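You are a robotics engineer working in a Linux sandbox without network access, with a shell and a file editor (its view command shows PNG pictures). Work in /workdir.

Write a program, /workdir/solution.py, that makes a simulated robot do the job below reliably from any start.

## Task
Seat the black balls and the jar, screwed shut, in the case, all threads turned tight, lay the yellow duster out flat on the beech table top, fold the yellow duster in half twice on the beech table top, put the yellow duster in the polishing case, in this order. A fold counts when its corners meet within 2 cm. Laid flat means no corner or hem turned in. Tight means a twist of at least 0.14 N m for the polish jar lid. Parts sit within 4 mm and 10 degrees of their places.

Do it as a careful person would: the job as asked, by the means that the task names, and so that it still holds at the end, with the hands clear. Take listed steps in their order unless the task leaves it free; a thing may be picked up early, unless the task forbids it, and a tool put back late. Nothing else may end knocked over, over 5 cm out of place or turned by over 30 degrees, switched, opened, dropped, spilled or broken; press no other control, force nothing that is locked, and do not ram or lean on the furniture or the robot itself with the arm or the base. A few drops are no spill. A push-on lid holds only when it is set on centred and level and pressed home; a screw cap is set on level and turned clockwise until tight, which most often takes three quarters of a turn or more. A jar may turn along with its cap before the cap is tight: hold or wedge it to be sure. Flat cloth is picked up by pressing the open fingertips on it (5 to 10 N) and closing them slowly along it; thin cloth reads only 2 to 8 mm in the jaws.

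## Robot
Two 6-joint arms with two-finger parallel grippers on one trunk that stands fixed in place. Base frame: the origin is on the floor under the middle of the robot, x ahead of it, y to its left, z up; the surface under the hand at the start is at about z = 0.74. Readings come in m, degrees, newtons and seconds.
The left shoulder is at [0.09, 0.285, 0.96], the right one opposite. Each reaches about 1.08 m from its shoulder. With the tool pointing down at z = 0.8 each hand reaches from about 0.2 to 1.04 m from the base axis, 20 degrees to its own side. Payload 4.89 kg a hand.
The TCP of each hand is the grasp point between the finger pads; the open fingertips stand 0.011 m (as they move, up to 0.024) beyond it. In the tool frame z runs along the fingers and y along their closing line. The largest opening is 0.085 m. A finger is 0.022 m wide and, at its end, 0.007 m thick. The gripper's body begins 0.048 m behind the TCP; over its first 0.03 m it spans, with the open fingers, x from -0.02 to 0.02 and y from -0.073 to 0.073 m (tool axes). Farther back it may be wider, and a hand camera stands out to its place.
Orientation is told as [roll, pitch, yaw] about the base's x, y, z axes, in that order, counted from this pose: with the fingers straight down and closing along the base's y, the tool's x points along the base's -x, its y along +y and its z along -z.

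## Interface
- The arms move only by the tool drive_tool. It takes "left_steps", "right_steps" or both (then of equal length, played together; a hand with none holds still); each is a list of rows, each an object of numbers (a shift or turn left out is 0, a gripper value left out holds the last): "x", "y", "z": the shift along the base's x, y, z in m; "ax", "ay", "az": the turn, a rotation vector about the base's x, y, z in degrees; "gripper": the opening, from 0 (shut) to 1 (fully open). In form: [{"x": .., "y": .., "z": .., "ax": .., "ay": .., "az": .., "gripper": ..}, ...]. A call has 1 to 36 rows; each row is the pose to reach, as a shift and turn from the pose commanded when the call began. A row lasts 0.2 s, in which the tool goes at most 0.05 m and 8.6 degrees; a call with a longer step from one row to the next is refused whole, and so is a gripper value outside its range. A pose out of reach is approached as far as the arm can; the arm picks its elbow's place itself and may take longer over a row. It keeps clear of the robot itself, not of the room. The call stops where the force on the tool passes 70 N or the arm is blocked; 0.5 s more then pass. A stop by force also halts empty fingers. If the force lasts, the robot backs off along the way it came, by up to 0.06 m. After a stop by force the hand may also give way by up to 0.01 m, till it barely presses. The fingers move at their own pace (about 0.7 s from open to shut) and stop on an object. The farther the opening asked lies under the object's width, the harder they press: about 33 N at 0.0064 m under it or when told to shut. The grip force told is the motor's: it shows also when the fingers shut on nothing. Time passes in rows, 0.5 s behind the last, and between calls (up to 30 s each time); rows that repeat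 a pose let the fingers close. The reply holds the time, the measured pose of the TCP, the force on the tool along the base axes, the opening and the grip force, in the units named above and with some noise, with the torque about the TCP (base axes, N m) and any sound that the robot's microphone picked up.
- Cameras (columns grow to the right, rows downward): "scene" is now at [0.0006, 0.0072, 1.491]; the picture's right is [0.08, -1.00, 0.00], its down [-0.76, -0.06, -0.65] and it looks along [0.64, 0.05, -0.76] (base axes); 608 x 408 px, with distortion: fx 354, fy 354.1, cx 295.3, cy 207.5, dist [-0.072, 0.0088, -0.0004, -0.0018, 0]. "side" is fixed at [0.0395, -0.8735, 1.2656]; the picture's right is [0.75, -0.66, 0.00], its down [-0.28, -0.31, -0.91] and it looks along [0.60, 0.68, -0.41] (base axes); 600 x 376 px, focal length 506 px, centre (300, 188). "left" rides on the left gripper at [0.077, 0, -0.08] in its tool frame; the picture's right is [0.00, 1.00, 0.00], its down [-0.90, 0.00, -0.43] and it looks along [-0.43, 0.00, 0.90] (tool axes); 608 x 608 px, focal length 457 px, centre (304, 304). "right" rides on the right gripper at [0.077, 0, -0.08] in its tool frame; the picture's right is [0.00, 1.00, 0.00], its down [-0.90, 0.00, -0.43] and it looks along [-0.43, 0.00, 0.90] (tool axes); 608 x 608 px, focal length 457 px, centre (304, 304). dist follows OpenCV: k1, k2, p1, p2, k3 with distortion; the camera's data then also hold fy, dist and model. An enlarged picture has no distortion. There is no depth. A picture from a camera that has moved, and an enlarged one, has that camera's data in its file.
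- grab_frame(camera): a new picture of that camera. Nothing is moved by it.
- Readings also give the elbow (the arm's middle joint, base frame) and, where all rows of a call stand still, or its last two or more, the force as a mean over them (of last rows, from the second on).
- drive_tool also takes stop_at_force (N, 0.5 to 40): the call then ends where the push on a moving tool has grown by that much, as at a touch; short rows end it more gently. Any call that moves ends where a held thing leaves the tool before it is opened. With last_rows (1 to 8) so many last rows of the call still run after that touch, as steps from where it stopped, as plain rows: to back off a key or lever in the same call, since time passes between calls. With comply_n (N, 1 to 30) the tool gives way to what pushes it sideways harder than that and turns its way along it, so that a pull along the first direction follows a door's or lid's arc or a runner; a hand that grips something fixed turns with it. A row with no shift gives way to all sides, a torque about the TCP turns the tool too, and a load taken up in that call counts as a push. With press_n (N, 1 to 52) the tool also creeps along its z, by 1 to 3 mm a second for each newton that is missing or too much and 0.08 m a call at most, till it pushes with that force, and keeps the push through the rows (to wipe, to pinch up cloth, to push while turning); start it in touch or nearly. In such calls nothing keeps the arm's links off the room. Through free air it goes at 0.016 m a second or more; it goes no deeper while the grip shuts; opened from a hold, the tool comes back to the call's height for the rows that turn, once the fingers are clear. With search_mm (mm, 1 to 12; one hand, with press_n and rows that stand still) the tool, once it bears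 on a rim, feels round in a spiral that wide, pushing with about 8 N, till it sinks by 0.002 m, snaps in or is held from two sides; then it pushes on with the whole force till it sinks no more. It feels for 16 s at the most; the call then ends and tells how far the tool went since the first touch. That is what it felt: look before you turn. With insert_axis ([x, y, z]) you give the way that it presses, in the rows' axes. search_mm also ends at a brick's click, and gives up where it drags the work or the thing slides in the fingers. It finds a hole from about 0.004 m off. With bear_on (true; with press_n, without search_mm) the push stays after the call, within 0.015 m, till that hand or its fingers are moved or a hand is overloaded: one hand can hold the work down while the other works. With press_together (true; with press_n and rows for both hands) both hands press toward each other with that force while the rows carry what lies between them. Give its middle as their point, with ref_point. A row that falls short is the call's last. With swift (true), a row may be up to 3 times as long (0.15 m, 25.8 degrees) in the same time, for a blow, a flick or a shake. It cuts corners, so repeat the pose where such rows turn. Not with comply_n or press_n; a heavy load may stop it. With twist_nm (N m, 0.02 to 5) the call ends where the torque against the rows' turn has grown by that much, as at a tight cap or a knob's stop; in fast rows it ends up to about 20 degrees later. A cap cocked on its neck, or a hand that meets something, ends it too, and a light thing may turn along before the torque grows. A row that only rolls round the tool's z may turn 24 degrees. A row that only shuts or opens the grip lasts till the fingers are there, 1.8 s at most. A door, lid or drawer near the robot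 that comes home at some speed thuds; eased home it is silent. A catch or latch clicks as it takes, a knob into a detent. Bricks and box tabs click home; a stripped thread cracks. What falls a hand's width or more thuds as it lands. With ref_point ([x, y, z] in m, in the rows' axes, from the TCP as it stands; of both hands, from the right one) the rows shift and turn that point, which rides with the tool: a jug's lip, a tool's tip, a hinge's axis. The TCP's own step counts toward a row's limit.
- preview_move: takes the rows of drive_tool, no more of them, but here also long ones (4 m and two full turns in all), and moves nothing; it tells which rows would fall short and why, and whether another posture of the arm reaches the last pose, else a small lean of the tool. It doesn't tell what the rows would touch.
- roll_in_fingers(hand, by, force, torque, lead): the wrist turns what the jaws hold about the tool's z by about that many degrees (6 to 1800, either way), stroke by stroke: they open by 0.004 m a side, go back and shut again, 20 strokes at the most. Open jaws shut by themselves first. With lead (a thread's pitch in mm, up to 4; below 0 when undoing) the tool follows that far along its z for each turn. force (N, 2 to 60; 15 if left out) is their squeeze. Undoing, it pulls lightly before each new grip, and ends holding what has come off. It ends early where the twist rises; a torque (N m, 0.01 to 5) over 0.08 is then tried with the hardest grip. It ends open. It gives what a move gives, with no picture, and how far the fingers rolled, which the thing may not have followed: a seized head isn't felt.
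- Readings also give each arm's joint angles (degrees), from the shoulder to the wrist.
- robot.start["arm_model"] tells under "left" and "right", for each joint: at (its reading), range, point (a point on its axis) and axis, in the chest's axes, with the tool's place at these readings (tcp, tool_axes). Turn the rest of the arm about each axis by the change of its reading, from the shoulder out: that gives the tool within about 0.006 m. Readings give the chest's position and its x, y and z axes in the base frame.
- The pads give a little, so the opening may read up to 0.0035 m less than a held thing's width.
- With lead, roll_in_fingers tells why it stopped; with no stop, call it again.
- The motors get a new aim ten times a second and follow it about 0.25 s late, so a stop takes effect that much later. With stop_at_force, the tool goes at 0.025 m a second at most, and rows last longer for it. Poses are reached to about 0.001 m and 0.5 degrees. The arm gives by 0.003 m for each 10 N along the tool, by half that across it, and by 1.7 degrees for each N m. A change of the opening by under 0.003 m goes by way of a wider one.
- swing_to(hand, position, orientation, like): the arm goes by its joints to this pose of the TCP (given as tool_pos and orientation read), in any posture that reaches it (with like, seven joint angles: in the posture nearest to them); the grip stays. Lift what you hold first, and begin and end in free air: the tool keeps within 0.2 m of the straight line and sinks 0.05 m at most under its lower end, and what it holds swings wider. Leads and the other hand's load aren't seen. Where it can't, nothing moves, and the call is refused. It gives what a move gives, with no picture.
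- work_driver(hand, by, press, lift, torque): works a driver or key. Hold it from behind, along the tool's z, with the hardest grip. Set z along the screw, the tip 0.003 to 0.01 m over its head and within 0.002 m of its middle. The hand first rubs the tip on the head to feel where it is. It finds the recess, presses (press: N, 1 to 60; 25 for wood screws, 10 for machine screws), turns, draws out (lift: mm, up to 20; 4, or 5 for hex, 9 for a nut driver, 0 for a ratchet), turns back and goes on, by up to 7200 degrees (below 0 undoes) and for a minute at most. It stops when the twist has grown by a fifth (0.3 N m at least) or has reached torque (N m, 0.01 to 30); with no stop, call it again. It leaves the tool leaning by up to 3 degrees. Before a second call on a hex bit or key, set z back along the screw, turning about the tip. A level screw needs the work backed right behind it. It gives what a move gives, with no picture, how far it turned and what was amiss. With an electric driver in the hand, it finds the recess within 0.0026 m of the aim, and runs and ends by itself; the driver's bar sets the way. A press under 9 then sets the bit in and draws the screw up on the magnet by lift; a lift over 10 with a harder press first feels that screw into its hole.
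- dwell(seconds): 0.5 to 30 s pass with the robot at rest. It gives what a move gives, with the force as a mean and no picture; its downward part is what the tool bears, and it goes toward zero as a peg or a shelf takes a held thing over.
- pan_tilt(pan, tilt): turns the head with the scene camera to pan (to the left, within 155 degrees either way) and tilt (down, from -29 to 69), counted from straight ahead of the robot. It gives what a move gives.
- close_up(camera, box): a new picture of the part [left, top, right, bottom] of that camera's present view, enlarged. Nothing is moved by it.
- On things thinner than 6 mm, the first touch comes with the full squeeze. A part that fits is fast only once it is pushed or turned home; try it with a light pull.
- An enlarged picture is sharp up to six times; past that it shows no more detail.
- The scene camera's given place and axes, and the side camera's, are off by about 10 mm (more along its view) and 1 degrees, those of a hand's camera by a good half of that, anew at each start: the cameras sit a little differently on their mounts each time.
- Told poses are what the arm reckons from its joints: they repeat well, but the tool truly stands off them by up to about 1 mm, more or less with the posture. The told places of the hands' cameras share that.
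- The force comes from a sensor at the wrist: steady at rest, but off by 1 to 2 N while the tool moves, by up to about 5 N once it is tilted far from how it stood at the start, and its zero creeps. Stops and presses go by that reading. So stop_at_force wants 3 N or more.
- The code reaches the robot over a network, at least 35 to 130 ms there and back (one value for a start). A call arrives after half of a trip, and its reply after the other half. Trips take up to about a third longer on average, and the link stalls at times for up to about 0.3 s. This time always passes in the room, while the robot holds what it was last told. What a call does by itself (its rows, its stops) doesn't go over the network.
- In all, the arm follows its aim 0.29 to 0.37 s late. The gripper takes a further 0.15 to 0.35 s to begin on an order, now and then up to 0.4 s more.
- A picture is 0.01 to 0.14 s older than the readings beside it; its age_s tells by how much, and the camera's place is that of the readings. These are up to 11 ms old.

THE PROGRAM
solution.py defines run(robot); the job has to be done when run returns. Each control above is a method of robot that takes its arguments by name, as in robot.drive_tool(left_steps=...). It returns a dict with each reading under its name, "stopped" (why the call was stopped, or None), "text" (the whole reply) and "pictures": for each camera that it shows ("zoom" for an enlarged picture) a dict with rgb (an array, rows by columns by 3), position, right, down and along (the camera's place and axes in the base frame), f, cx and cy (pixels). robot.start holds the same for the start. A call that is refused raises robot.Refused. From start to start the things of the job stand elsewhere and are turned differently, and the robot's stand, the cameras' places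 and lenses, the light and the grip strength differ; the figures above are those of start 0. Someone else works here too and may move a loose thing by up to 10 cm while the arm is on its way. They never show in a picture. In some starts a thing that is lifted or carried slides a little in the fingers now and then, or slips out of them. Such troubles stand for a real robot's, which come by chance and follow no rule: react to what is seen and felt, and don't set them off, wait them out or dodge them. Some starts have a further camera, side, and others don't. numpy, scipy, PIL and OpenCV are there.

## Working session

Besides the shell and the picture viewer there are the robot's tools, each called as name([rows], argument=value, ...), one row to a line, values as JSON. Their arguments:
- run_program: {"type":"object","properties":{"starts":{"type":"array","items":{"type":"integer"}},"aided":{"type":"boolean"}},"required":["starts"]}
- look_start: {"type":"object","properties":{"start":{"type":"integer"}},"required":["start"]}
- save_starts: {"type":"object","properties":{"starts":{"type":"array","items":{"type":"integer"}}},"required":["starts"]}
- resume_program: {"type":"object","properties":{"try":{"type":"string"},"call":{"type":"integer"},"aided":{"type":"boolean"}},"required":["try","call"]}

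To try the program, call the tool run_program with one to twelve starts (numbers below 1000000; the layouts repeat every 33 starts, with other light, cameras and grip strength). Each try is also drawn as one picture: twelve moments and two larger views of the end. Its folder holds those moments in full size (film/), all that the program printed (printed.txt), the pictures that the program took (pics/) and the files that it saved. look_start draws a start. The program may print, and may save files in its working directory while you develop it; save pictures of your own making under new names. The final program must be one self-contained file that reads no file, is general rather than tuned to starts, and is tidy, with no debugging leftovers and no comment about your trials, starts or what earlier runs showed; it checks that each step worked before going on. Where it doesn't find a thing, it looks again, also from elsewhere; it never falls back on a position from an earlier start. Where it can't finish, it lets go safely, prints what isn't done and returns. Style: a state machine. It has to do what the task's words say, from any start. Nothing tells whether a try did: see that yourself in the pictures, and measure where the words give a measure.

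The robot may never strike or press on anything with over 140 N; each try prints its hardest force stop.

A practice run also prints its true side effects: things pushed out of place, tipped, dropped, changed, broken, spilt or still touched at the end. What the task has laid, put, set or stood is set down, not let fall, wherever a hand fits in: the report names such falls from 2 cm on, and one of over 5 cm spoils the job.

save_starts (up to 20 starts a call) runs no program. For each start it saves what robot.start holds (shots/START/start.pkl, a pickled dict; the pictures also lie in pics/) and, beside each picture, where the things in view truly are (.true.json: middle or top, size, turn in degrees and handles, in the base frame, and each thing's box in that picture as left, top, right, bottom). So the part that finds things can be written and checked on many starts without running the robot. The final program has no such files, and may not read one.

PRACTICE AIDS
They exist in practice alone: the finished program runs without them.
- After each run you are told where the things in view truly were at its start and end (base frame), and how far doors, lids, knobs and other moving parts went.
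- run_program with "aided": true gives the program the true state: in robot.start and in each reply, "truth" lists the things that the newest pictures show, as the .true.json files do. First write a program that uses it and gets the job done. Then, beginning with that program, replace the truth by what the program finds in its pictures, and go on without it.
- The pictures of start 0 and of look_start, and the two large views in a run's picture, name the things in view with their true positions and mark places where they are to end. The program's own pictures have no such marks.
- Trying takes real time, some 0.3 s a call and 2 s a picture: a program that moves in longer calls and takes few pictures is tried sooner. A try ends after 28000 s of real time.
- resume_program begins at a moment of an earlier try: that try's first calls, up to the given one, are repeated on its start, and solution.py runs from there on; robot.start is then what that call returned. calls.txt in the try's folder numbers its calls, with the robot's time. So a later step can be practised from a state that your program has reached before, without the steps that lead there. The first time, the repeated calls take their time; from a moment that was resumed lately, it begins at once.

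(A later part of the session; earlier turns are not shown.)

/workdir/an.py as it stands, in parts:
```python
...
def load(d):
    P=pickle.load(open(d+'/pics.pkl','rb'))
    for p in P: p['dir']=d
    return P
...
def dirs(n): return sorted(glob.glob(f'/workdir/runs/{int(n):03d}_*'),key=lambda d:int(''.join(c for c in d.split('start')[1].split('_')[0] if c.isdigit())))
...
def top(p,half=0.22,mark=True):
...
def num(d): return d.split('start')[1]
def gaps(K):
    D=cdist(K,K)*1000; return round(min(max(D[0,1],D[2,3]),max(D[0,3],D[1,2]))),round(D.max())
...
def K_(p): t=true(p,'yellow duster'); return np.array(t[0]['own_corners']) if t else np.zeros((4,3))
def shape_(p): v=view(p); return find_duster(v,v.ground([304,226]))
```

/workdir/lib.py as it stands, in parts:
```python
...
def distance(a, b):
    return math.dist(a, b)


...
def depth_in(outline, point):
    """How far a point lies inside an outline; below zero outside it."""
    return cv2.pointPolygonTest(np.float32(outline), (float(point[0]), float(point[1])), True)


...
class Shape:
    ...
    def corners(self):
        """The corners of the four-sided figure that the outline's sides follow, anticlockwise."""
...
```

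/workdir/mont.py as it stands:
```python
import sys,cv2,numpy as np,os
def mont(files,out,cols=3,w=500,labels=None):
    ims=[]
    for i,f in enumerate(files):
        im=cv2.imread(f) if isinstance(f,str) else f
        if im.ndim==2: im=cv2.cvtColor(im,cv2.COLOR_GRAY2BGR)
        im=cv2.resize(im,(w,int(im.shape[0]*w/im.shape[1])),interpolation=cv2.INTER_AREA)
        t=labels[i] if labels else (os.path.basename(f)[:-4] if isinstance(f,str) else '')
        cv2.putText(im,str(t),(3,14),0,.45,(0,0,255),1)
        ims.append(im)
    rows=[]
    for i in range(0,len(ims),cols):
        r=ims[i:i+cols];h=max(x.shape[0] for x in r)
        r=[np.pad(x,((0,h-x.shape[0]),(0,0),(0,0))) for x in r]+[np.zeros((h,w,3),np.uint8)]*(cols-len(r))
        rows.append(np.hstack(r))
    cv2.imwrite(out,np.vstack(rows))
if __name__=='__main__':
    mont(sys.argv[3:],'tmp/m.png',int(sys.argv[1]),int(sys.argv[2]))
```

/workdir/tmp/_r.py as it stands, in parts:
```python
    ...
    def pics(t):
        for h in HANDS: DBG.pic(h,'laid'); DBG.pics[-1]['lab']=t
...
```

run_program(starts=[43,53,64,46,56,69,71,74,47,49,51,54], aided=true)

```text
start 43: the program ran to its end; ended at 1502 s after 653 calls; force stops 0; side effects: none; picture: runs/030_start43/film.png
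truly, at the start (base frame, m): polish jar middle [0.475, -0.491, 0.763], turned -69.0 degrees; black ball middle [0.233, -0.771, 0.746], turned -24.0 degrees; black ball middle [0.163, -0.674, 0.746], turned -86.0 degrees; polish jar lid middle [0.335, -0.531, 0.746], turned -160.0 degrees; yellow duster middle [0.912, -0.26, 0.757], its own corners [[0.917, -0.239, 0.741], [0.84, -0.313, 0.741], [0.987, -0.338, 0.741], [0.978, -0.172, 0.741]], 29% lying open; beech table top top [0.688, -0.504, 0.74], turned 45.0 degrees; polishing case top [0.42, -0.682, 0.745], turned -135.0 degrees; ball rest middle [0.247, -0.626, 0.744], turned -45.0 degrees; polishing case middle [0.444, -0.706, 0.75], turned -135.0 degrees
truly, at the end (base frame, m): polish jar middle [0.509, -0.771, 0.767], turned -77.0 degrees; black ball middle [0.558, -0.721, 0.762], turned 16.0 degrees; black ball middle [0.459, -0.82, 0.762], turned -42.0 degrees; polish jar lid middle [0.509, -0.771, 0.788], turned 108.0 degrees; yellow duster middle [0.678, -0.36, 0.742], its own corners [[0.689, -0.564, 0.745], [0.88, -0.353, 0.741], [0.659, -0.159, 0.753], [0.483, -0.376, 0.741]], 97% lying open; beech table top top [0.688, -0.504, 0.74], turned 45.0 degrees; polishing case top [0.42, -0.681, 0.745], turned -135.0 degrees
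truly, parts that move: light switch rocker turns from -7 (shut) to 7 (open) degrees: 7 at the start, 7 to 7 on the way, 7 at the end
Setback in seating the balls: stopped in row 9 (right hand): the held thing left the tool; the commanded pose is now the measured one
CUT

start 53: the program ran to its end; ended at 952 s after 401 calls; force stops 0; side effects: none; picture: runs/030_start53/film.png
truly, at the start (base frame, m): polish jar middle [0.673, -0.099, 0.763], turned -171.0 degrees; black ball middle [0.765, -0.329, 0.746], turned 27.0 degrees; black ball middle [0.718, 0.086, 0.746], turned -131.0 degrees; polish jar lid middle [0.673, -0.18, 0.746], turned -36.0 degrees; yellow duster middle [0.851, 0.407, 0.759], its own corners [[0.865, 0.403, 0.741], [0.836, 0.302, 0.746], [0.847, 0.419, 0.797], [0.901, 0.54, 0.741]], 24% lying open; beech table top top [0.893, 0.13, 0.74], turned 90.0 degrees; polishing case top [0.829, -0.185, 0.745], turned -90.0 degrees; ball rest middle [0.667, -0.268, 0.744], turned 0.0 degrees; polishing case middle [0.863, -0.185, 0.75], turned -90.0 degrees
truly, at the end (base frame, m): polish jar middle [0.956, -0.185, 0.767], turned 148.0 degrees; black ball middle [0.956, -0.115, 0.762], turned 35.0 degrees; black ball middle [0.956, -0.255, 0.762], turned -161.0 degrees; polish jar lid middle [0.956, -0.185, 0.788], turned -167.0 degrees; yellow duster middle [0.824, -0.194, 0.75], its own corners [[0.762, -0.122, 0.751], [0.76, -0.135, 0.753], [0.756, -0.118, 0.746], [0.754, -0.125, 0.746]], 25% lying open; beech table top top [0.893, 0.13, 0.74], turned 90.0 degrees; polishing case top [0.83, -0.185, 0.745], turned -90.0 degrees
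truly, parts that move: light switch rocker turns from -7 (shut) to 7 (open) degrees: 7 at the start, 7 to 7 on the way, 7 at the end
The job is done.

start 64: the program ran to its end; ended at 427 s after 192 calls; force stops 0; side effects: none; picture: runs/030_start64/film.png
truly, at the start (base frame, m): polish jar middle [0.706, -0.131, 0.763], turned 15.0 degrees; black ball middle [0.685, -0.198, 0.746], turned -125.0 degrees; black ball middle [0.759, 0.073, 0.746], turned -46.0 degrees; polish jar lid middle [0.823, -0.358, 0.746], turned 70.0 degrees; yellow duster middle [0.896, 0.485, 0.76], its own corners [[0.929, 0.459, 0.741], [0.864, 0.374, 0.759], [0.867, 0.515, 0.79], [0.945, 0.629, 0.741]], 26% lying open; beech table top top [0.943, 0.13, 0.74], turned 90.0 degrees; polishing case top [0.879, -0.185, 0.745], turned -90.0 degrees; ball rest middle [0.717, -0.268, 0.744], turned 0.0 degrees
truly, at the end (base frame, m): polish jar middle [0.92, -0.116, 0.763], turned 46.0 degrees; black ball middle [1.006, -0.114, 0.751], turned -95.0 degrees; black ball middle [0.759, 0.073, 0.746], turned -46.0 degrees; polish jar lid middle [0.823, -0.358, 0.746], turned 70.0 degrees; yellow duster middle [0.896, 0.485, 0.76], its own corners [[0.929, 0.459, 0.741], [0.864, 0.374, 0.759], [0.867, 0.515, 0.79], [0.945, 0.629, 0.741]], 26% lying open; beech table top top [0.943, 0.13, 0.74], turned 90.0 degrees; polishing case top [1.058, -0.175, 0.745], turned -103.0 degrees
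Setback in seating the balls: the ball is out of reach
Setback in seating the balls: the ball is out of reach
Setback in seating the balls: the ball is out of reach
Setback in seating the balls: the ball is out of reach
Setback in seating the balls: the ball is out of reach
Setback in seating the balls: the ball is out of reach
Setback in seating the balls: the ball is out of reach
Setback in seating the balls: the ball is out of reach
Setback in seating the balls: the ball is out of reach
Setback in seating the balls: the ball is out of reach
Setback in seating the balls: the ball is out of reach
Setback in seating the balls: the ball is out of reach
Setback in seating the balls: the ball is out of reach
Setback in seating the balls: the ball is out of reach
Setback in seating the balls: the ball is out of reach
Not done: seating the balls and what follows it.

start 46: the program ran to its end; ended at 659 s after 322 calls; force stops 0; side effects: none; picture: runs/030_start46/film.png
truly, at the start (base frame, m): polish jar middle [0.72, -0.207, 0.763], turned 113.0 degrees; black ball middle [0.641, -0.527, 0.751], turned 15.0 degrees; black ball middle [0.79, -0.267, 0.746], turned -19.0 degrees; polish jar lid middle [0.771, -0.66, 0.746], turned -78.0 degrees; yellow duster middle [0.789, 0.256, 0.757], its own corners [[0.81, 0.269, 0.741], [0.827, 0.171, 0.741], [0.787, 0.301, 0.779], [0.759, 0.404, 0.744]], 24% lying open; beech table top top [0.893, -0.12, 0.74], turned 90.0 degrees; polishing case top [0.829, -0.435, 0.745], turned -90.0 degrees; ball rest middle [0.642, -0.547, 0.744], turned 4.0 degrees; polishing case middle [0.863, -0.435, 0.75], turned -90.0 degrees
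truly, at the end (base frame, m): polish jar middle [0.956, -0.435, 0.767], turned 88.0 degrees; polish jar lid middle [0.956, -0.435, 0.788], turned -138.0 degrees; yellow duster middle [0.828, -0.434, 0.749], its own corners [[0.764, -0.354, 0.749], [0.762, -0.35, 0.746], [0.757, -0.382, 0.762], [0.757, -0.371, 0.746]], 27% lying open; beech table top top [0.893, -0.12, 0.74], turned 90.0 degrees; polishing case top [0.83, -0.435, 0.745], turned -90.0 degrees; ball rest middle [0.641, -0.548, 0.744], turned 4.0 degrees
truly, parts that move: light switch rocker turns from -7 (shut) to 7 (open) degrees: 7 at the start, 7 to 7 on the way, 7 at the end
Setback in laying the duster flat: the fingers have no hold of the duster
The job is done.

start 56: the program ran to its end; ended at 843 s after 382 calls; force stops 0; side effects: none; picture: runs/030_start56/film.png
truly, at the start (base frame, m): polish jar middle [0.604, 0.068, 0.763], turned 24.0 degrees; black ball middle [0.507, -0.155, 0.746], turned 55.0 degrees; black ball middle [0.542, -0.125, 0.746], turned 145.0 degrees; polish jar lid middle [0.719, -0.307, 0.746], turned 140.0 degrees; yellow duster middle [0.611, 0.491, 0.758], its own corners [[0.615, 0.516, 0.741], [0.593, 0.4, 0.741], [0.579, 0.526, 0.755], [0.651, 0.606, 0.741]], 19% lying open; beech table top top [0.743, 0.18, 0.74], turned 90.0 degrees; polishing case top [0.679, -0.135, 0.745], turned -90.0 degrees; ball rest middle [0.517, -0.218, 0.744], turned 0.0 degrees; polishing case middle [0.713, -0.135, 0.75], turned -90.0 degrees
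truly, at the end (base frame, m): polish jar middle [0.808, -0.135, 0.767], turned -32.0 degrees; black ball middle [0.808, -0.205, 0.762], turned -35.0 degrees; black ball middle [0.808, -0.065, 0.762], turned 125.0 degrees; polish jar lid middle [0.808, -0.135, 0.788], turned 46.0 degrees; yellow duster middle [0.678, -0.151, 0.75], its own corners [[0.612, -0.08, 0.746], [0.609, -0.081, 0.75], [0.615, -0.077, 0.751], [0.619, -0.1, 0.764]], 24% lying open; beech table top top [0.743, 0.18, 0.74], turned 90.0 degrees; polishing case top [0.682, -0.135, 0.745], turned -90.0 degrees
truly, parts that move: light switch rocker turns from -7 (shut) to 7 (open) degrees: 7 at the start, 7 to 7 on the way, 7 at the end
Setback in screwing the jar shut: the lid is not held as it should be
Setback in laying the duster flat: the fingers have no hold of the duster
The job is done.

start 69: the program ran to its end; ended at 1543 s after 612 calls; force stops 0; side effects: none; picture: runs/030_start69/film.png
truly, at the start (base frame, m): polish jar middle [0.606, -0.455, 0.763], turned -111.0 degrees; black ball middle [0.71, -0.464, 0.746], turned 165.0 degrees; black ball middle [0.658, -0.037, 0.746], turned -55.0 degrees; polish jar lid middle [0.723, -0.019, 0.746], turned -124.0 degrees; yellow duster middle [0.77, 0.311, 0.76], its own corners [[0.752, 0.31, 0.745], [0.776, 0.208, 0.742], [0.724, 0.309, 0.802], [0.814, 0.446, 0.743]], 19% lying open; beech table top top [0.843, 0.03, 0.74], turned 90.0 degrees; polishing case top [0.779, -0.285, 0.745], turned -90.0 degrees; ball rest middle [0.617, -0.368, 0.744], turned 0.0 degrees; polishing case middle [0.813, -0.285, 0.75], turned -90.0 degrees
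truly, at the end (base frame, m): polish jar middle [0.904, -0.285, 0.767], turned -152.0 degrees; black ball middle [0.904, -0.215, 0.762], turned -179.0 degrees; polish jar lid middle [0.904, -0.285, 0.788], turned 134.0 degrees; yellow duster middle [0.799, 0.058, 0.745], its own corners [[0.838, 0.117, 0.749], [0.88, -0.117, 0.741], [0.617, -0.017, 0.741], [0.781, 0.17, 0.741]], 71% lying open; beech table top top [0.843, 0.03, 0.74], turned 90.0 degrees; polishing case top [0.778, -0.285, 0.745], turned -90.0 degrees; ball rest middle [0.617, -0.368, 0.744], turned 0.0 degrees
truly, parts that move: light switch rocker turns from -7 (shut) to 7 (open) degrees: 7 at the start, 7 to 7 on the way, 7 at the end
Setback in screwing the jar shut: the lid is not held as it should be
CUT

start 71: the program ran to its end; ended at 1547 s after 603 calls; force stops 0; side effects: none; picture: runs/030_start71/film.png
truly, at the start (base frame, m): polish jar middle [0.555, -0.135, 0.763], turned -41.0 degrees; black ball middle [0.523, -0.209, 0.746], turned 161.0 degrees; black ball middle [0.672, -0.328, 0.746], turned 93.0 degrees; polish jar lid middle [0.56, 0.071, 0.746], turned -54.0 degrees; yellow duster middle [0.658, 0.503, 0.754], its own corners [[0.678, 0.506, 0.741], [0.683, 0.415, 0.741], [0.608, 0.519, 0.754], [0.66, 0.635, 0.741]], 22% lying open; beech table top top [0.793, 0.13, 0.74], turned 90.0 degrees; polishing case top [0.729, -0.185, 0.745], turned -90.0 degrees; ball rest middle [0.567, -0.268, 0.744], turned 0.0 degrees; polishing case middle [0.763, -0.185, 0.75], turned -90.0 degrees
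truly, at the end (base frame, m): polish jar middle [0.855, -0.185, 0.767], turned -32.0 degrees; black ball middle [0.855, -0.255, 0.762], turned 162.0 degrees; black ball middle [0.855, -0.115, 0.762], turned 97.0 degrees; polish jar lid middle [0.855, -0.185, 0.788], turned -176.0 degrees; yellow duster middle [0.644, 0.084, 0.745], its own corners [[0.556, 0.274, 0.749], [0.792, 0.148, 0.741], [0.692, -0.07, 0.741], [0.665, 0.031, 0.75]], 66% lying open; beech table top top [0.793, 0.13, 0.74], turned 90.0 degrees; polishing case top [0.729, -0.185, 0.745], turned -90.0 degrees
truly, parts that move: light switch rocker turns from -7 (shut) to 7 (open) degrees: 7 at the start, 7 to 7 on the way, 7 at the end
CUT

start 74: the program ran to its end; ended at 1538 s after 583 calls; force stops 0; side effects: none; picture: runs/030_start74/film.png
truly, at the start (base frame, m): polish jar middle [0.677, -0.093, 0.763], turned -7.0 degrees; black ball middle [0.662, -0.535, 0.746], turned -171.0 degrees; black ball middle [0.652, 0.005, 0.746], turned -167.0 degrees; polish jar lid middle [0.631, -0.274, 0.746], turned -70.0 degrees; yellow duster middle [0.831, 0.384, 0.757], its own corners [[0.848, 0.395, 0.74], [0.814, 0.295, 0.741], [0.789, 0.41, 0.747], [0.83, 0.508, 0.741]], 21% lying open; beech table top top [0.843, 0.03, 0.74], turned 90.0 degrees; polishing case top [0.779, -0.285, 0.745], turned -90.0 degrees; ball rest middle [0.617, -0.368, 0.744], turned 0.0 degrees; polishing case middle [0.813, -0.285, 0.75], turned -90.0 degrees
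truly, at the end (base frame, m): polish jar middle [0.904, -0.284, 0.767], turned -33.0 degrees; black ball middle [0.906, -0.214, 0.762], turned -93.0 degrees; polish jar lid middle [0.904, -0.284, 0.788], turned -156.0 degrees; yellow duster middle [0.824, 0.007, 0.743], its own corners [[0.719, -0.165, 0.748], [0.895, -0.098, 0.741], [0.932, 0.173, 0.754], [0.685, 0.104, 0.769]], 83% lying open; beech table top top [0.843, 0.03, 0.74], turned 90.0 degrees; polishing case top [0.779, -0.282, 0.745], turned -91.0 degrees; ball rest middle [0.617, -0.368, 0.744], turned 0.0 degrees
truly, parts that move: light switch rocker turns from -7 (shut) to 7 (open) degrees: 7 at the start, 7 to 7 on the way, 7 at the end
Setback in laying the duster flat: the fingers have no hold of the duster
CUT

start 47: the program ran to its end; ended at 1550 s after 630 calls; force stops 0; side effects: none; picture: runs/030_start47/film.png
truly, at the start (base frame, m): polish jar middle [0.676, -0.032, 0.763], turned 173.0 degrees; black ball middle [0.582, -0.372, 0.746], turned -37.0 degrees; black ball middle [0.593, 0.063, 0.746], turned -40.0 degrees; polish jar lid middle [0.617, -0.213, 0.746], turned -128.0 degrees; yellow duster middle [0.801, 0.356, 0.761], its own corners [[0.795, 0.372, 0.74], [0.768, 0.274, 0.741], [0.869, 0.313, 0.754], [0.856, 0.474, 0.741]], 24% lying open; beech table top top [0.843, 0.08, 0.74], turned 90.0 degrees; polishing case top [0.779, -0.235, 0.745], turned -90.0 degrees; ball rest middle [0.617, -0.318, 0.744], turned 0.0 degrees; polishing case middle [0.813, -0.235, 0.75], turned -90.0 degrees
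truly, at the end (base frame, m): polish jar middle [0.903, -0.236, 0.767], turned 147.0 degrees; black ball middle [0.904, -0.166, 0.762], turned -71.0 degrees; polish jar lid middle [0.903, -0.236, 0.788], turned 130.0 degrees; yellow duster middle [0.746, 0.096, 0.742], its own corners [[0.888, 0.238, 0.753], [0.619, 0.21, 0.741], [0.601, -0.051, 0.741], [0.89, -0.031, 0.741]], 95% lying open; beech table top top [0.843, 0.08, 0.74], turned 90.0 degrees; polishing case top [0.777, -0.235, 0.745], turned -90.0 degrees
truly, parts that move: light switch rocker turns from -7 (shut) to 7 (open) degrees: 7 at the start, 7 to 7 on the way, 7 at the end
Setback in laying the duster flat: the fingers have no hold of the duster
Setback in laying the duster flat: the fingers have no hold of the duster
Setback in laying the duster flat: the fingers have no hold of the duster
Setback in laying the duster flat: the fingers have no hold of the duster
CUT

start 49: the program ran to its end; ended at 1532 s after 602 calls; force stops 0; side effects: none; picture: runs/030_start49/film.png
truly, at the start (base frame, m): polish jar middle [0.594, -0.186, 0.763], turned 154.0 degrees; black ball middle [0.734, -0.556, 0.746], turned 55.0 degrees; black ball middle [0.482, -0.317, 0.746], turned -28.0 degrees; polish jar lid middle [0.514, -0.612, 0.746], turned 136.0 degrees; yellow duster middle [0.669, 0.233, 0.757], its own corners [[0.694, 0.211, 0.741], [0.669, 0.116, 0.752], [0.613, 0.269, 0.743], [0.712, 0.352, 0.742]], 24% lying open; beech table top top [0.743, -0.07, 0.74], turned 90.0 degrees; polishing case top [0.679, -0.385, 0.745], turned -90.0 degrees; ball rest middle [0.517, -0.468, 0.744], turned 0.0 degrees; polishing case middle [0.713, -0.385, 0.75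], turned -90.0 degrees
truly, at the end (base frame, m): polish jar middle [0.807, -0.384, 0.767], turned 148.0 degrees; black ball middle [0.807, -0.314, 0.762], turned 88.0 degrees; black ball middle [0.807, -0.453, 0.762], turned -28.0 degrees; polish jar lid middle [0.807, -0.384, 0.788], turned 89.0 degrees; yellow duster middle [0.62, 0.0, 0.742], its own corners [[0.764, -0.149, 0.741], [0.752, 0.141, 0.741], [0.502, 0.132, 0.764], [0.515, -0.105, 0.741]], 87% lying open; beech table top top [0.743, -0.07, 0.74], turned 90.0 degrees; polishing case top [0.681, -0.384, 0.745], turned -90.0 degrees
truly, parts that move: light switch rocker turns from -7 (shut) to 7 (open) degrees: 7 at the start, 7 to 7 on the way, 7 at the end
Setback in laying the duster flat: the fingers have no hold of the duster
CUT

start 51: the program ran to its end; ended at 1520 s after 610 calls; force stops 0; side effects: none; picture: runs/030_start51/film.png
truly, at the start (base frame, m): polish jar middle [0.603, -0.259, 0.763], turned -174.0 degrees; black ball middle [0.745, -0.132, 0.746], turned 20.0 degrees; black ball middle [0.605, -0.196, 0.746], turned -118.0 degrees; polish jar lid middle [0.713, -0.494, 0.746], turned 35.0 degrees; yellow duster middle [0.696, 0.377, 0.762], its own corners [[0.704, 0.39, 0.741], [0.728, 0.297, 0.741], [0.664, 0.344, 0.787], [0.67, 0.509, 0.741]], 20% lying open; beech table top top [0.843, 0.03, 0.74], turned 90.0 degrees; polishing case top [0.779, -0.285, 0.745], turned -90.0 degrees; ball rest middle [0.617, -0.368, 0.744], turned 0.0 degrees; polishing case middle [0.813, -0.285, 0.75], turned -90.0 degrees
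truly, at the end (base frame, m): polish jar middle [0.905, -0.287, 0.767], turned -152.0 degrees; black ball middle [0.905, -0.218, 0.762], turned -7.0 degrees; polish jar lid middle [0.905, -0.287, 0.788], turned -42.0 degrees; yellow duster middle [0.672, 0.025, 0.74], its own corners [[0.542, -0.126, 0.727], [0.532, 0.158, 0.737], [0.813, 0.173, 0.752], [0.821, -0.113, 0.75]], 95% lying open; beech table top top [0.843, 0.03, 0.74], turned 90.0 degrees; polishing case top [0.779, -0.286, 0.745], turned -90.0 degrees; ball rest middle [0.617, -0.368, 0.744], turned 0.0 degrees
truly, parts that move: light switch rocker turns from -7 (shut) to 7 (open) degrees: 7 at the start, 7 to 7 on the way, 7 at the end
Setback in seating the balls: no loose ball is in sight
Setback in seating the jar: the case's rims do not show
CUT

start 54: the program ran to its end; ended at 1210 s after 669 calls; force stops 0; side effects: none; picture: runs/030_start54/film.png
truly, at the start (base frame, m): polish jar middle [0.642, -0.029, 0.763], turned -48.0 degrees; black ball middle [0.495, -0.438, 0.746], turned 150.0 degrees; black ball middle [0.546, -0.077, 0.746], turned 163.0 degrees; polish jar lid middle [0.445, -0.112, 0.746], turned 17.0 degrees; yellow duster middle [0.577, 0.402, 0.757], its own corners [[0.579, 0.42, 0.741], [0.585, 0.303, 0.741], [0.581, 0.353, 0.776], [0.624, 0.54, 0.741]], 27% lying open; beech table top top [0.693, 0.08, 0.74], turned 90.0 degrees; polishing case top [0.629, -0.235, 0.745], turned -90.0 degrees; ball rest middle [0.467, -0.318, 0.744], turned 0.0 degrees; polishing case middle [0.663, -0.235, 0.75], turned -90.0 degrees
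truly, at the end (base frame, m): polish jar middle [0.722, -0.072, 0.761], turned -2.0 degrees; black ball middle [0.755, -0.305, 0.762], turned 165.0 degrees; black ball middle [0.755, -0.166, 0.762], turned 129.0 degrees; polish jar lid middle [0.445, -0.112, 0.746], turned 17.0 degrees; yellow duster middle [0.577, 0.402, 0.757], its own corners [[0.579, 0.42, 0.741], [0.585, 0.303, 0.741], [0.581, 0.353, 0.776], [0.624, 0.54, 0.741]], 27% lying open; beech table top top [0.693, 0.08, 0.74], turned 90.0 degrees; polishing case top [0.629, -0.236, 0.745], turned -90.0 degrees; ball rest middle [0.467, -0.318, 0.744], turned 0.0 degrees
truly, parts that move: door lever turns from 0 (shut) to 40 (open) degrees: -0 at the start, -0 to -0 on the way, -0 at the end
Setback in seating the jar: stopped in row 10 (right hand): the held thing left the tool; the commanded pose is now the measured one
Setback in seating the jar: stopped in row 13 (right hand): the held thing left the tool; the commanded pose is now the measured one
Setback in seating the jar: no loose jar is in sight
Setback in seating the jar: no loose jar is in sight
Setback in seating the jar: no loose jar is in sight
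Setback in seating the jar: no loose jar is in sight
Setback in seating the jar: no loose jar is in sight
Setback in seating the jar: no loose jar is in sight
Setback in seating the jar: no loose jar is in sight
Setback in seating the jar: no loose jar is in sight
Setback in seating the jar: no loose jar is in sight
Setback in seating the jar: no loose jar is in sight
Setback in seating the jar: no loose jar is in sight
Setback in seating the jar: no loose jar is in sight
Not done: seating the jar and what follows it.
```

```bash
cd /workdir && cat >> an.py <<'E'
def seq(n,keep=lambda s:True,cols=17,w=115,half=0.19,sel=None,pad=True):
    ims=[];lab=[]
    for d in dirs(n):
        if not os.path.exists(d+'/pics.pkl') or sel and int(num(d)) not in sel: continue
        P=[p for p in load(d) if p['tag']=='duster' and keep(p)]
        r=[top(p,half) for p in P];l=[(num(d)+' ' if i==0 else '')+p.get('op','')+'!'*('setback' in p) for i,p in enumerate(P)]
        k=-len(r)%cols*pad;ims+=r+[np.zeros((10,10,3),'u1')]*k;lab+=l+['']*k
    mont(ims,'tmp/m.png',cols,w,lab)
def q_(p):
    K=K_(p); return round(1000*np.linalg.norm(K-np.roll(K,1,0),axis=1).min()) if p['folds']==0 else gaps(K)[p['folds']-1]
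def report(n):
    for d in dirs(n):
        if not os.path.exists(d+'/pics.pkl'): print(num(d),'none'); continue
        P=[p for p in load(d) if p['tag']=='duster']
        print(num(d),' '.join('%s %s%s'%(q_(p) if p['truth'] else '',p.get('op','-'),'!'*('setback' in p)) for p in P))
        T=Counter(l.strip().replace('Setback in ','')[:95] for l in open(d+'/printed.txt')); print('    ',' | '.join(f'{v}x {k}' for k,v in T.items()))
E
python3 -c "
from an import *
report(30); seq(30,lambda p:p['folds']>0 or p.get('op')=='fold1',cols=12,w=160,pad=False)"
```

```text
43 91 single 83 pair 172 pair 270 smooth 283 fold1 11 slide 14 single 50 pair 49 pair 232 flip 168 single 177 flip 201 pair 250 smooth 271 flip 264 smooth 273 fold1 49 single 2 pair 20 pair 151 flip 181 single 99 pair 170 pair 239 flip 250 smooth 263 flip 279 -
     1x seating the balls: stopped in row 9 (right hand): the held thing left the tool; the commanded p | 1x CUT
46 99 single 89 pair! 87 flip 284 fold1 16 slide 24 fold2 29 slide 21 slide 22 stow 36 -
     1x laying the duster flat: the fingers have no hold of the duster | 1x The job is done.
47 102 single 63 pair 87 single! 88 pair 147 pair 260 smooth 288 fold1 9 slide 8 fold2 191 single 23 pair! 28 flip 224 single 110 pair 124 single 101 pair 126 pair 119 flip 221 single! 125 pair 119 single 96 pair 113 single 127 pair 177 pair 262 -
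     4x laying the duster flat: the fingers have no hold of the duster | 1x CUT
49 99 single 13 pair! 61 flip 65 single 170 pair 226 pair 230 flip 229 single 80 pair 93 pair 78 flip 124 single 138 pair 125 pair 144 flip 115 single 176 pair 218 pair 218 flip 231 smooth 228 flip 208 smooth 241 flip 238 -
     1x laying the duster flat: the fingers have no hold of the duster | 1x CUT
51 92 single 97 pair 72 pair 145 flip 266 smooth 274 flip 279 smooth 283 fold1 25 slide 27 fold2 125 single 34 pair 38 pair 33 flip 210 single 131 pair 109 pair 256 flip 243 smooth 270 flip 260 smooth 280 -
     1x seating the balls: no loose ball is in sight | 1x seating the jar: the case's rims do not show | 1x CUT
53 105 single 132 pair 122 pair 227 flip 262 smooth 273 flip 280 smooth 279 flip 267 smooth 267 flip 282 fold1 12 slide 12 fold2 21 slide 20 stow 19 -
     1x The job is done.
54 
     1x seating the jar: stopped in row 10 (right hand): the held thing left the tool; the commanded po | 1x seating the jar: stopped in row 13 (right hand): the held thing left the tool; the commanded po | 12x seating the jar: no loose jar is in sight | 1x Not done: seating the jar and what follows it.
56 97 single 30 pair 78 pair 260 smooth 247 flip! 206 pair 263 smooth 278 fold1 27 slide 26 fold2 33 slide 31 stow 28 -
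     1x screwing the jar shut: the lid is not held as it should be | 1x laying the duster flat: the fingers have no hold of the duster | 1x The job is done.
64 
     15x seating the balls: the ball is out of reach | 1x Not done: seating the balls and what follows it.
69 105 single 62 pair 193 pair 169 flip 249 smooth 251 flip 250 smooth 256 pair 265 smooth 272 flip 266 smooth 260 pair 285 smooth 284 flip 277 smooth 263 pair 282 smooth 287 fold1 8 slide 8 single 29 pair 36 pair 34 single 90 pair 78 -
     1x screwing the jar shut: the lid is not held as it should be | 1x CUT
71 91 single 134 pair 39 pair 228 smooth 250 flip 237 smooth 275 flip 278 smooth 283 fold1 38 single 22 pair 20 pair 100 flip 117 single 116 pair 181 pair 168 flip 73 single 83 pair 108 pair 133 flip 149 single 180 pair 105 -
     1x CUT
74 106 single 28 pair 77 flip! 182 single 179 pair 202 pair 219 flip 189 single 153 pair 88 pair 71 flip 94 single 52 pair 69 pair 209 flip 225 single 132 pair 79 pair 72 flip 234 single 71 pair 215 pair 209 flip 188 -
     1x laying the duster flat: the fingers have no hold of the duster | 1x CUT
```

View /workdir/tmp/m.png

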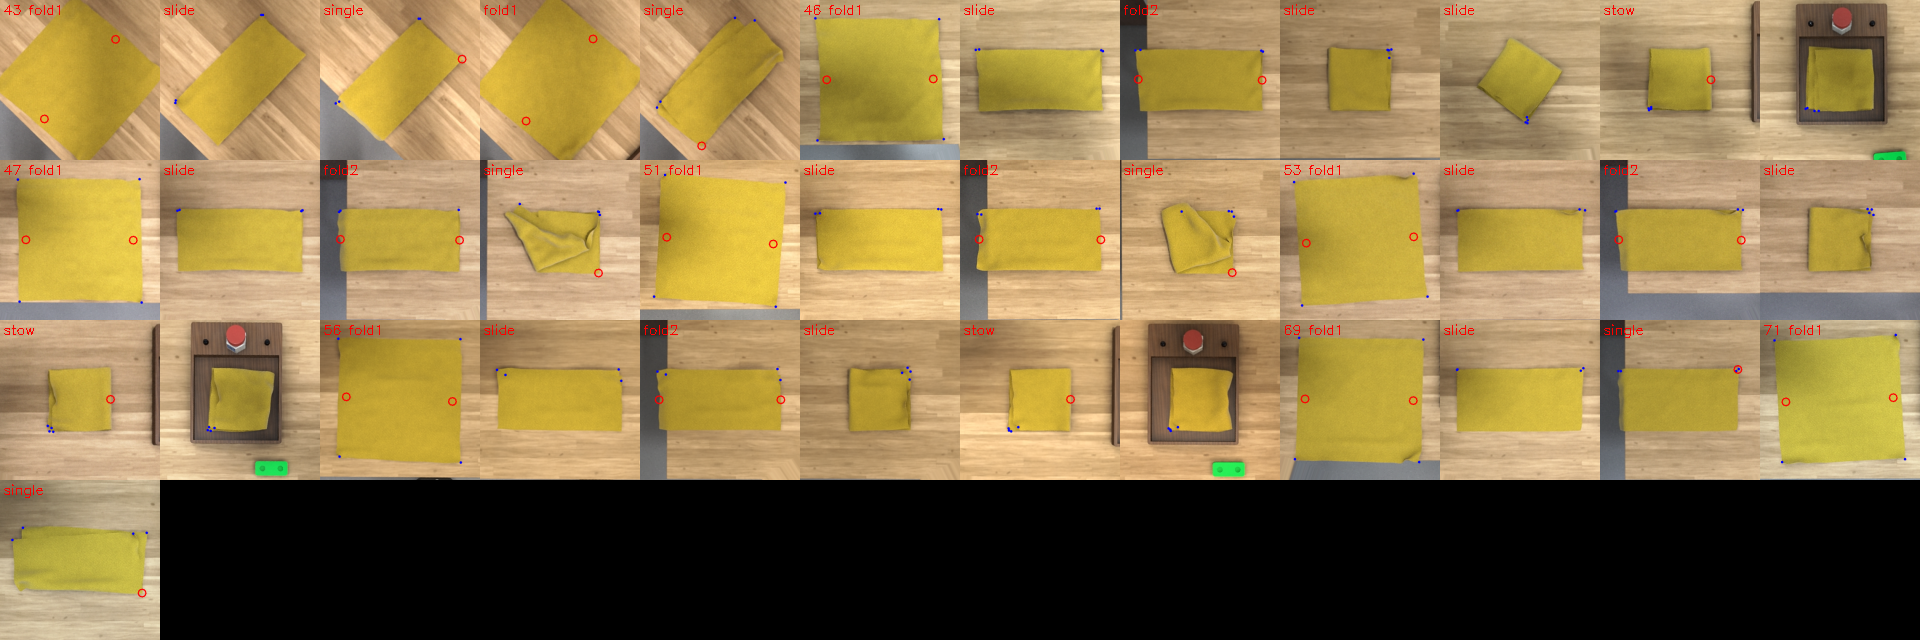

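```bash
cd /workdir && python3 -c "
from an import *
seq(30,cols=12,w=165,half=.23,sel=(49,74,69,71))"
```

```text
(no output)
```

View /workdir/tmp/m.png

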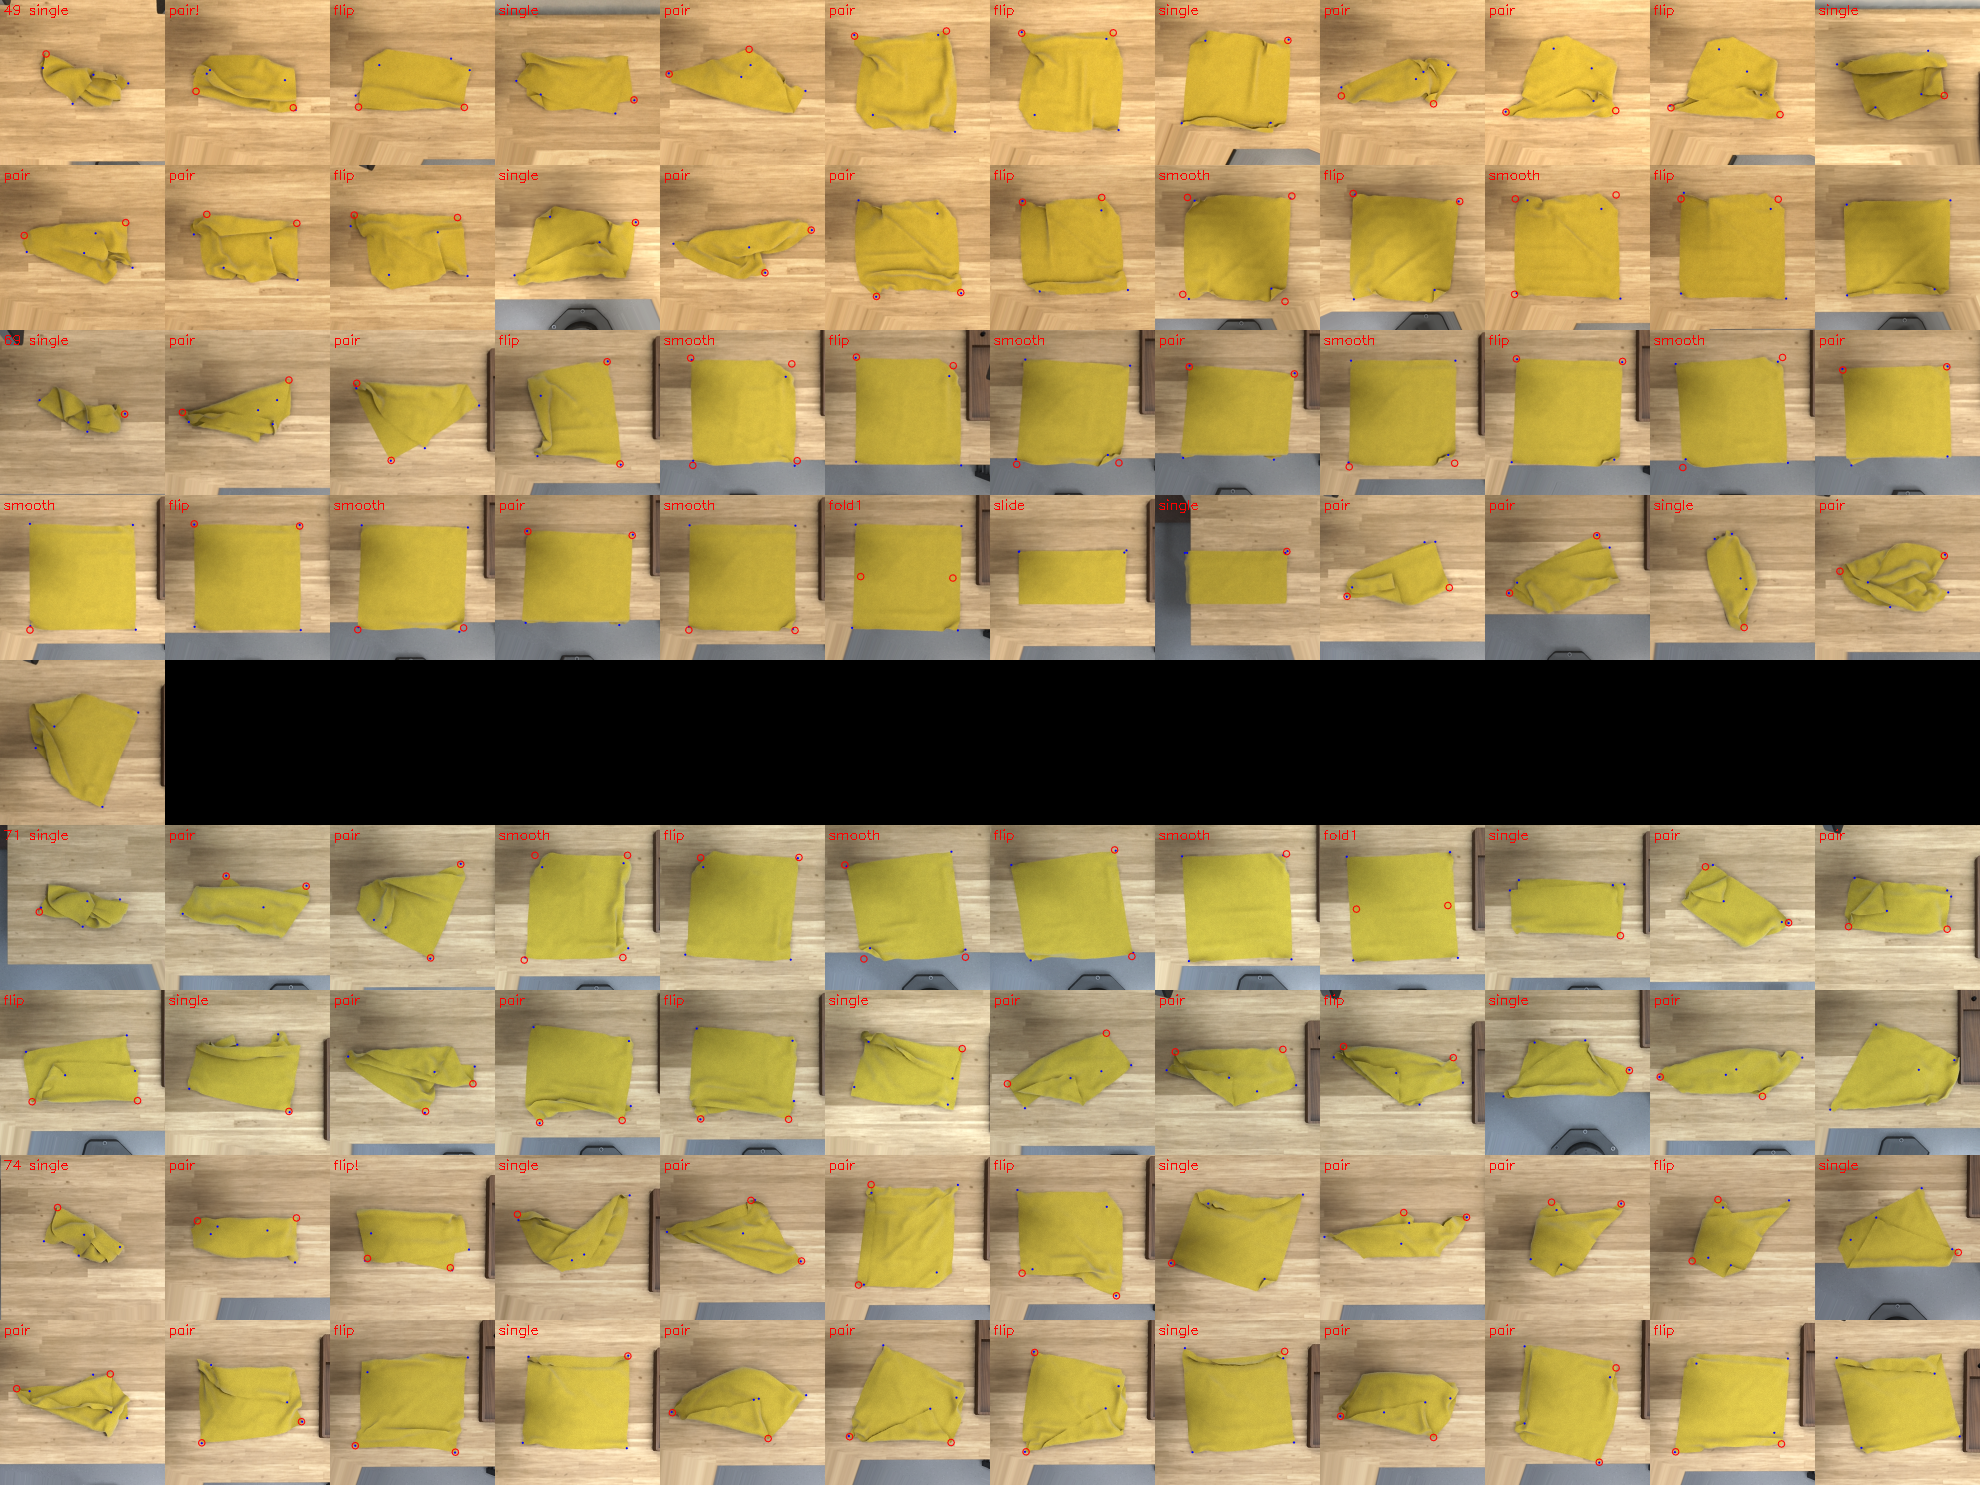

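```bash
cd /workdir && cat >> an.py <<'E'
def cstate(p):
    if 'cs' not in p:
        s=shape_(p); K=K_(p); p['cs']=None
        if s and s.cover>.86 and K.any():
            C=s.corners(); j=cdist(K[:,:2],C).argmin(1)
            if len(set(j))==4: p['cs']=[(round(1000*distance(k[:2],C[i])),round(1000*(k[2]-.741)),round(-1000*depth_in(s.outline,C[i])),C[i]) for k,i in zip(K,j)]
    return p['cs']
def trans(ns):
    import collections
    R=collections.defaultdict(list)
    for n in ns:
      for d in dirs(n):
        if not os.path.exists(d+'/pics.pkl'): continue
        P=[p for p in load(d) if p['tag']=='duster']
        for a,b in zip(P,P[1:]):
            op=a.get('op')
            if op is None or 'setback' in a or not cstate(b): continue
            op=a.get('variant',op)+'f'*bool(a.get('flips')) if op!='smooth' else op
            for i in range(4):
                held=cdist([K_(a)[i,:2]],a['picks']).min()<.06
                if op=='smooth' and not held: continue
                R[op,bool(held)].append((cstate(a)[i][:2] if cstate(a) else None,cstate(b)[i][:2]))
    return R
E
python3 - <<'E'
from an import *
R=trans((22,30))
def cl(s): return '?' if s is None else 'ok' if s[0]<=8 and s[1]<=6 else 'under' if s[1]<=3 else 'curl' if s[0]<=16 else 'over'
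for k in sorted(R):
    if k[0] in('G','Y','pair','flip','smooth','E','F','S'): print(k,dict(sorted(Counter(cl(a)+'>'+cl(b) for a,b in R[k]).items())))
for k in (('pair',True),('G',True),('Y',True),('flip',True)): print(k,' '.join(f"{a and '%d/%d'%a or ''}>{'%d/%d'%b}" for a,b in R[k]))
E
```

```text
('E', False) {'?>ok': 1, '?>under': 1, 'curl>curl': 1, 'ok>curl': 1, 'ok>ok': 5, 'under>curl': 1, 'under>under': 2}
('E', True) {'?>curl': 1, '?>under': 1, 'curl>curl': 1, 'curl>under': 1, 'ok>curl': 1, 'ok>ok': 2, 'ok>under': 2, 'over>over': 1, 'under>under': 2}
('F', False) {'curl>ok': 1, 'ok>ok': 4, 'under>under': 3}
('F', True) {'curl>curl': 1, 'ok>curl': 1, 'ok>ok': 1, 'ok>over': 1, 'ok>under': 3, 'under>under': 1}
('G', False) {'?>ok': 2, 'curl>curl': 1, 'ok>curl': 1, 'ok>ok': 5, 'under>curl': 2, 'under>ok': 1, 'under>under': 4}
('G', True) {'?>under': 2, 'curl>ok': 3, 'ok>ok': 5, 'ok>under': 5, 'under>curl': 1}
('S', False) {'?>ok': 2, '?>under': 2, 'ok>ok': 5, 'under>ok': 1, 'under>under': 4}
('S', True) {'?>curl': 1, '?>ok': 1, '?>over': 1, '?>under': 1, 'curl>under': 1, 'ok>curl': 4, 'ok>ok': 5}
('Y', False) {'?>ok': 3, '?>under': 1, 'curl>curl': 1, 'ok>ok': 6, 'ok>under': 1, 'over>over': 2, 'under>over': 1, 'under>under': 1}
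('Y', True) {'?>ok': 3, '?>under': 1, 'curl>ok': 3, 'curl>under': 1, 'ok>ok': 3, 'ok>under': 2, 'under>ok': 1, 'under>under': 2}
('flip', False) {'?>curl': 3, '?>ok': 5, '?>over': 2, '?>under': 4, 'curl>ok': 11, 'curl>under': 2, 'ok>ok': 6, 'over>under': 2, 'under>curl': 3, 'under>ok': 1, 'under>over': 4, 'under>under': 1}
('flip', True) {'?>curl': 8, '?>ok': 1, '?>over': 3, '?>under': 2, 'curl>curl': 4, 'curl>under': 2, 'ok>curl': 9, 'ok>ok': 3, 'ok>over': 3, 'over>curl': 1, 'over>under': 2, 'under>curl': 3, 'under>over': 2, 'under>under': 1}
('pair', False) {'?>curl': 6, '?>ok': 4, '?>over': 2, '?>under': 8, 'ok>ok': 1, 'over>curl': 1, 'under>curl': 1, 'under>ok': 1}
('pair', True) {'?>curl': 1, '?>ok': 11, '?>under': 8, 'ok>ok': 3, 'ok>under': 1}
('smooth', True) {'curl>curl': 37, 'curl>ok': 12, 'curl>under': 5, 'ok>curl': 1, 'ok>ok': 11, 'ok>under': 1, 'over>curl': 11, 'over>ok': 1, 'over>over': 11, 'over>under': 6, 'under>curl': 2, 'under>ok': 19, 'under>over': 1, 'under>under': 40}
('pair', True) >10/0 >3/1 >12/0 >8/11 >5/0 >5/0 >28/0 >3/0 >21/0 >16/0 >12/0 >7/0 2/3>6/3 3/0>12/0 >2/0 >1/0 3/0>1/0 5/3>7/0 >2/1 >2/1 >8/4 >30/0 >33/1 >1/4
('G', True) 4/2>5/3 6/0>8/0 2/0>2/0 9/4>3/3 >19/0 >18/0 5/0>10/0 1/2>9/0 13/4>2/0 6/0>11/1 3/3>6/0 7/0>10/1 8/1>9/0 10/0>11/10 6/4>8/5 8/14>7/2
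('Y', True) >4/2 >23/0 4/10>3/2 1/0>25/3 14/2>8/4 10/4>5/0 13/17>7/6 4/0>8/0 4/10>9/3 4/5>22/0 15/0>9/0 9/0>12/0 >7/5 >2/2 5/4>2/1 1/0>5/0
('flip', True) 12/2>9/13 12/15>12/0 >14/13 >13/0 3/3>5/4 30/19>11/0 >3/11 >7/10 >21/0 >54/12 2/0>3/8 12/11>10/13 15/23>9/23 55/0>41/0 >9/16 >3/3 8/16>7/8 4/2>5/4 >20/12 >14/19 8/13>9/-12 12/0>15/16 16/0>14/16 5/0>10/12 2/0>6/10 26/8>20/0 3/0>15/15 3/0>11/15 3/0>9/11 24/10>9/5 >16/6 >16/16 3/0>16/14 45/0>41/11 1/0>4/0 2/0>27/18 1/0>10/11 2/3>17/7 3/0>23/13 43/0>38/18 3/0>7/13 14/13>9/5 >17/25 >13/5
```

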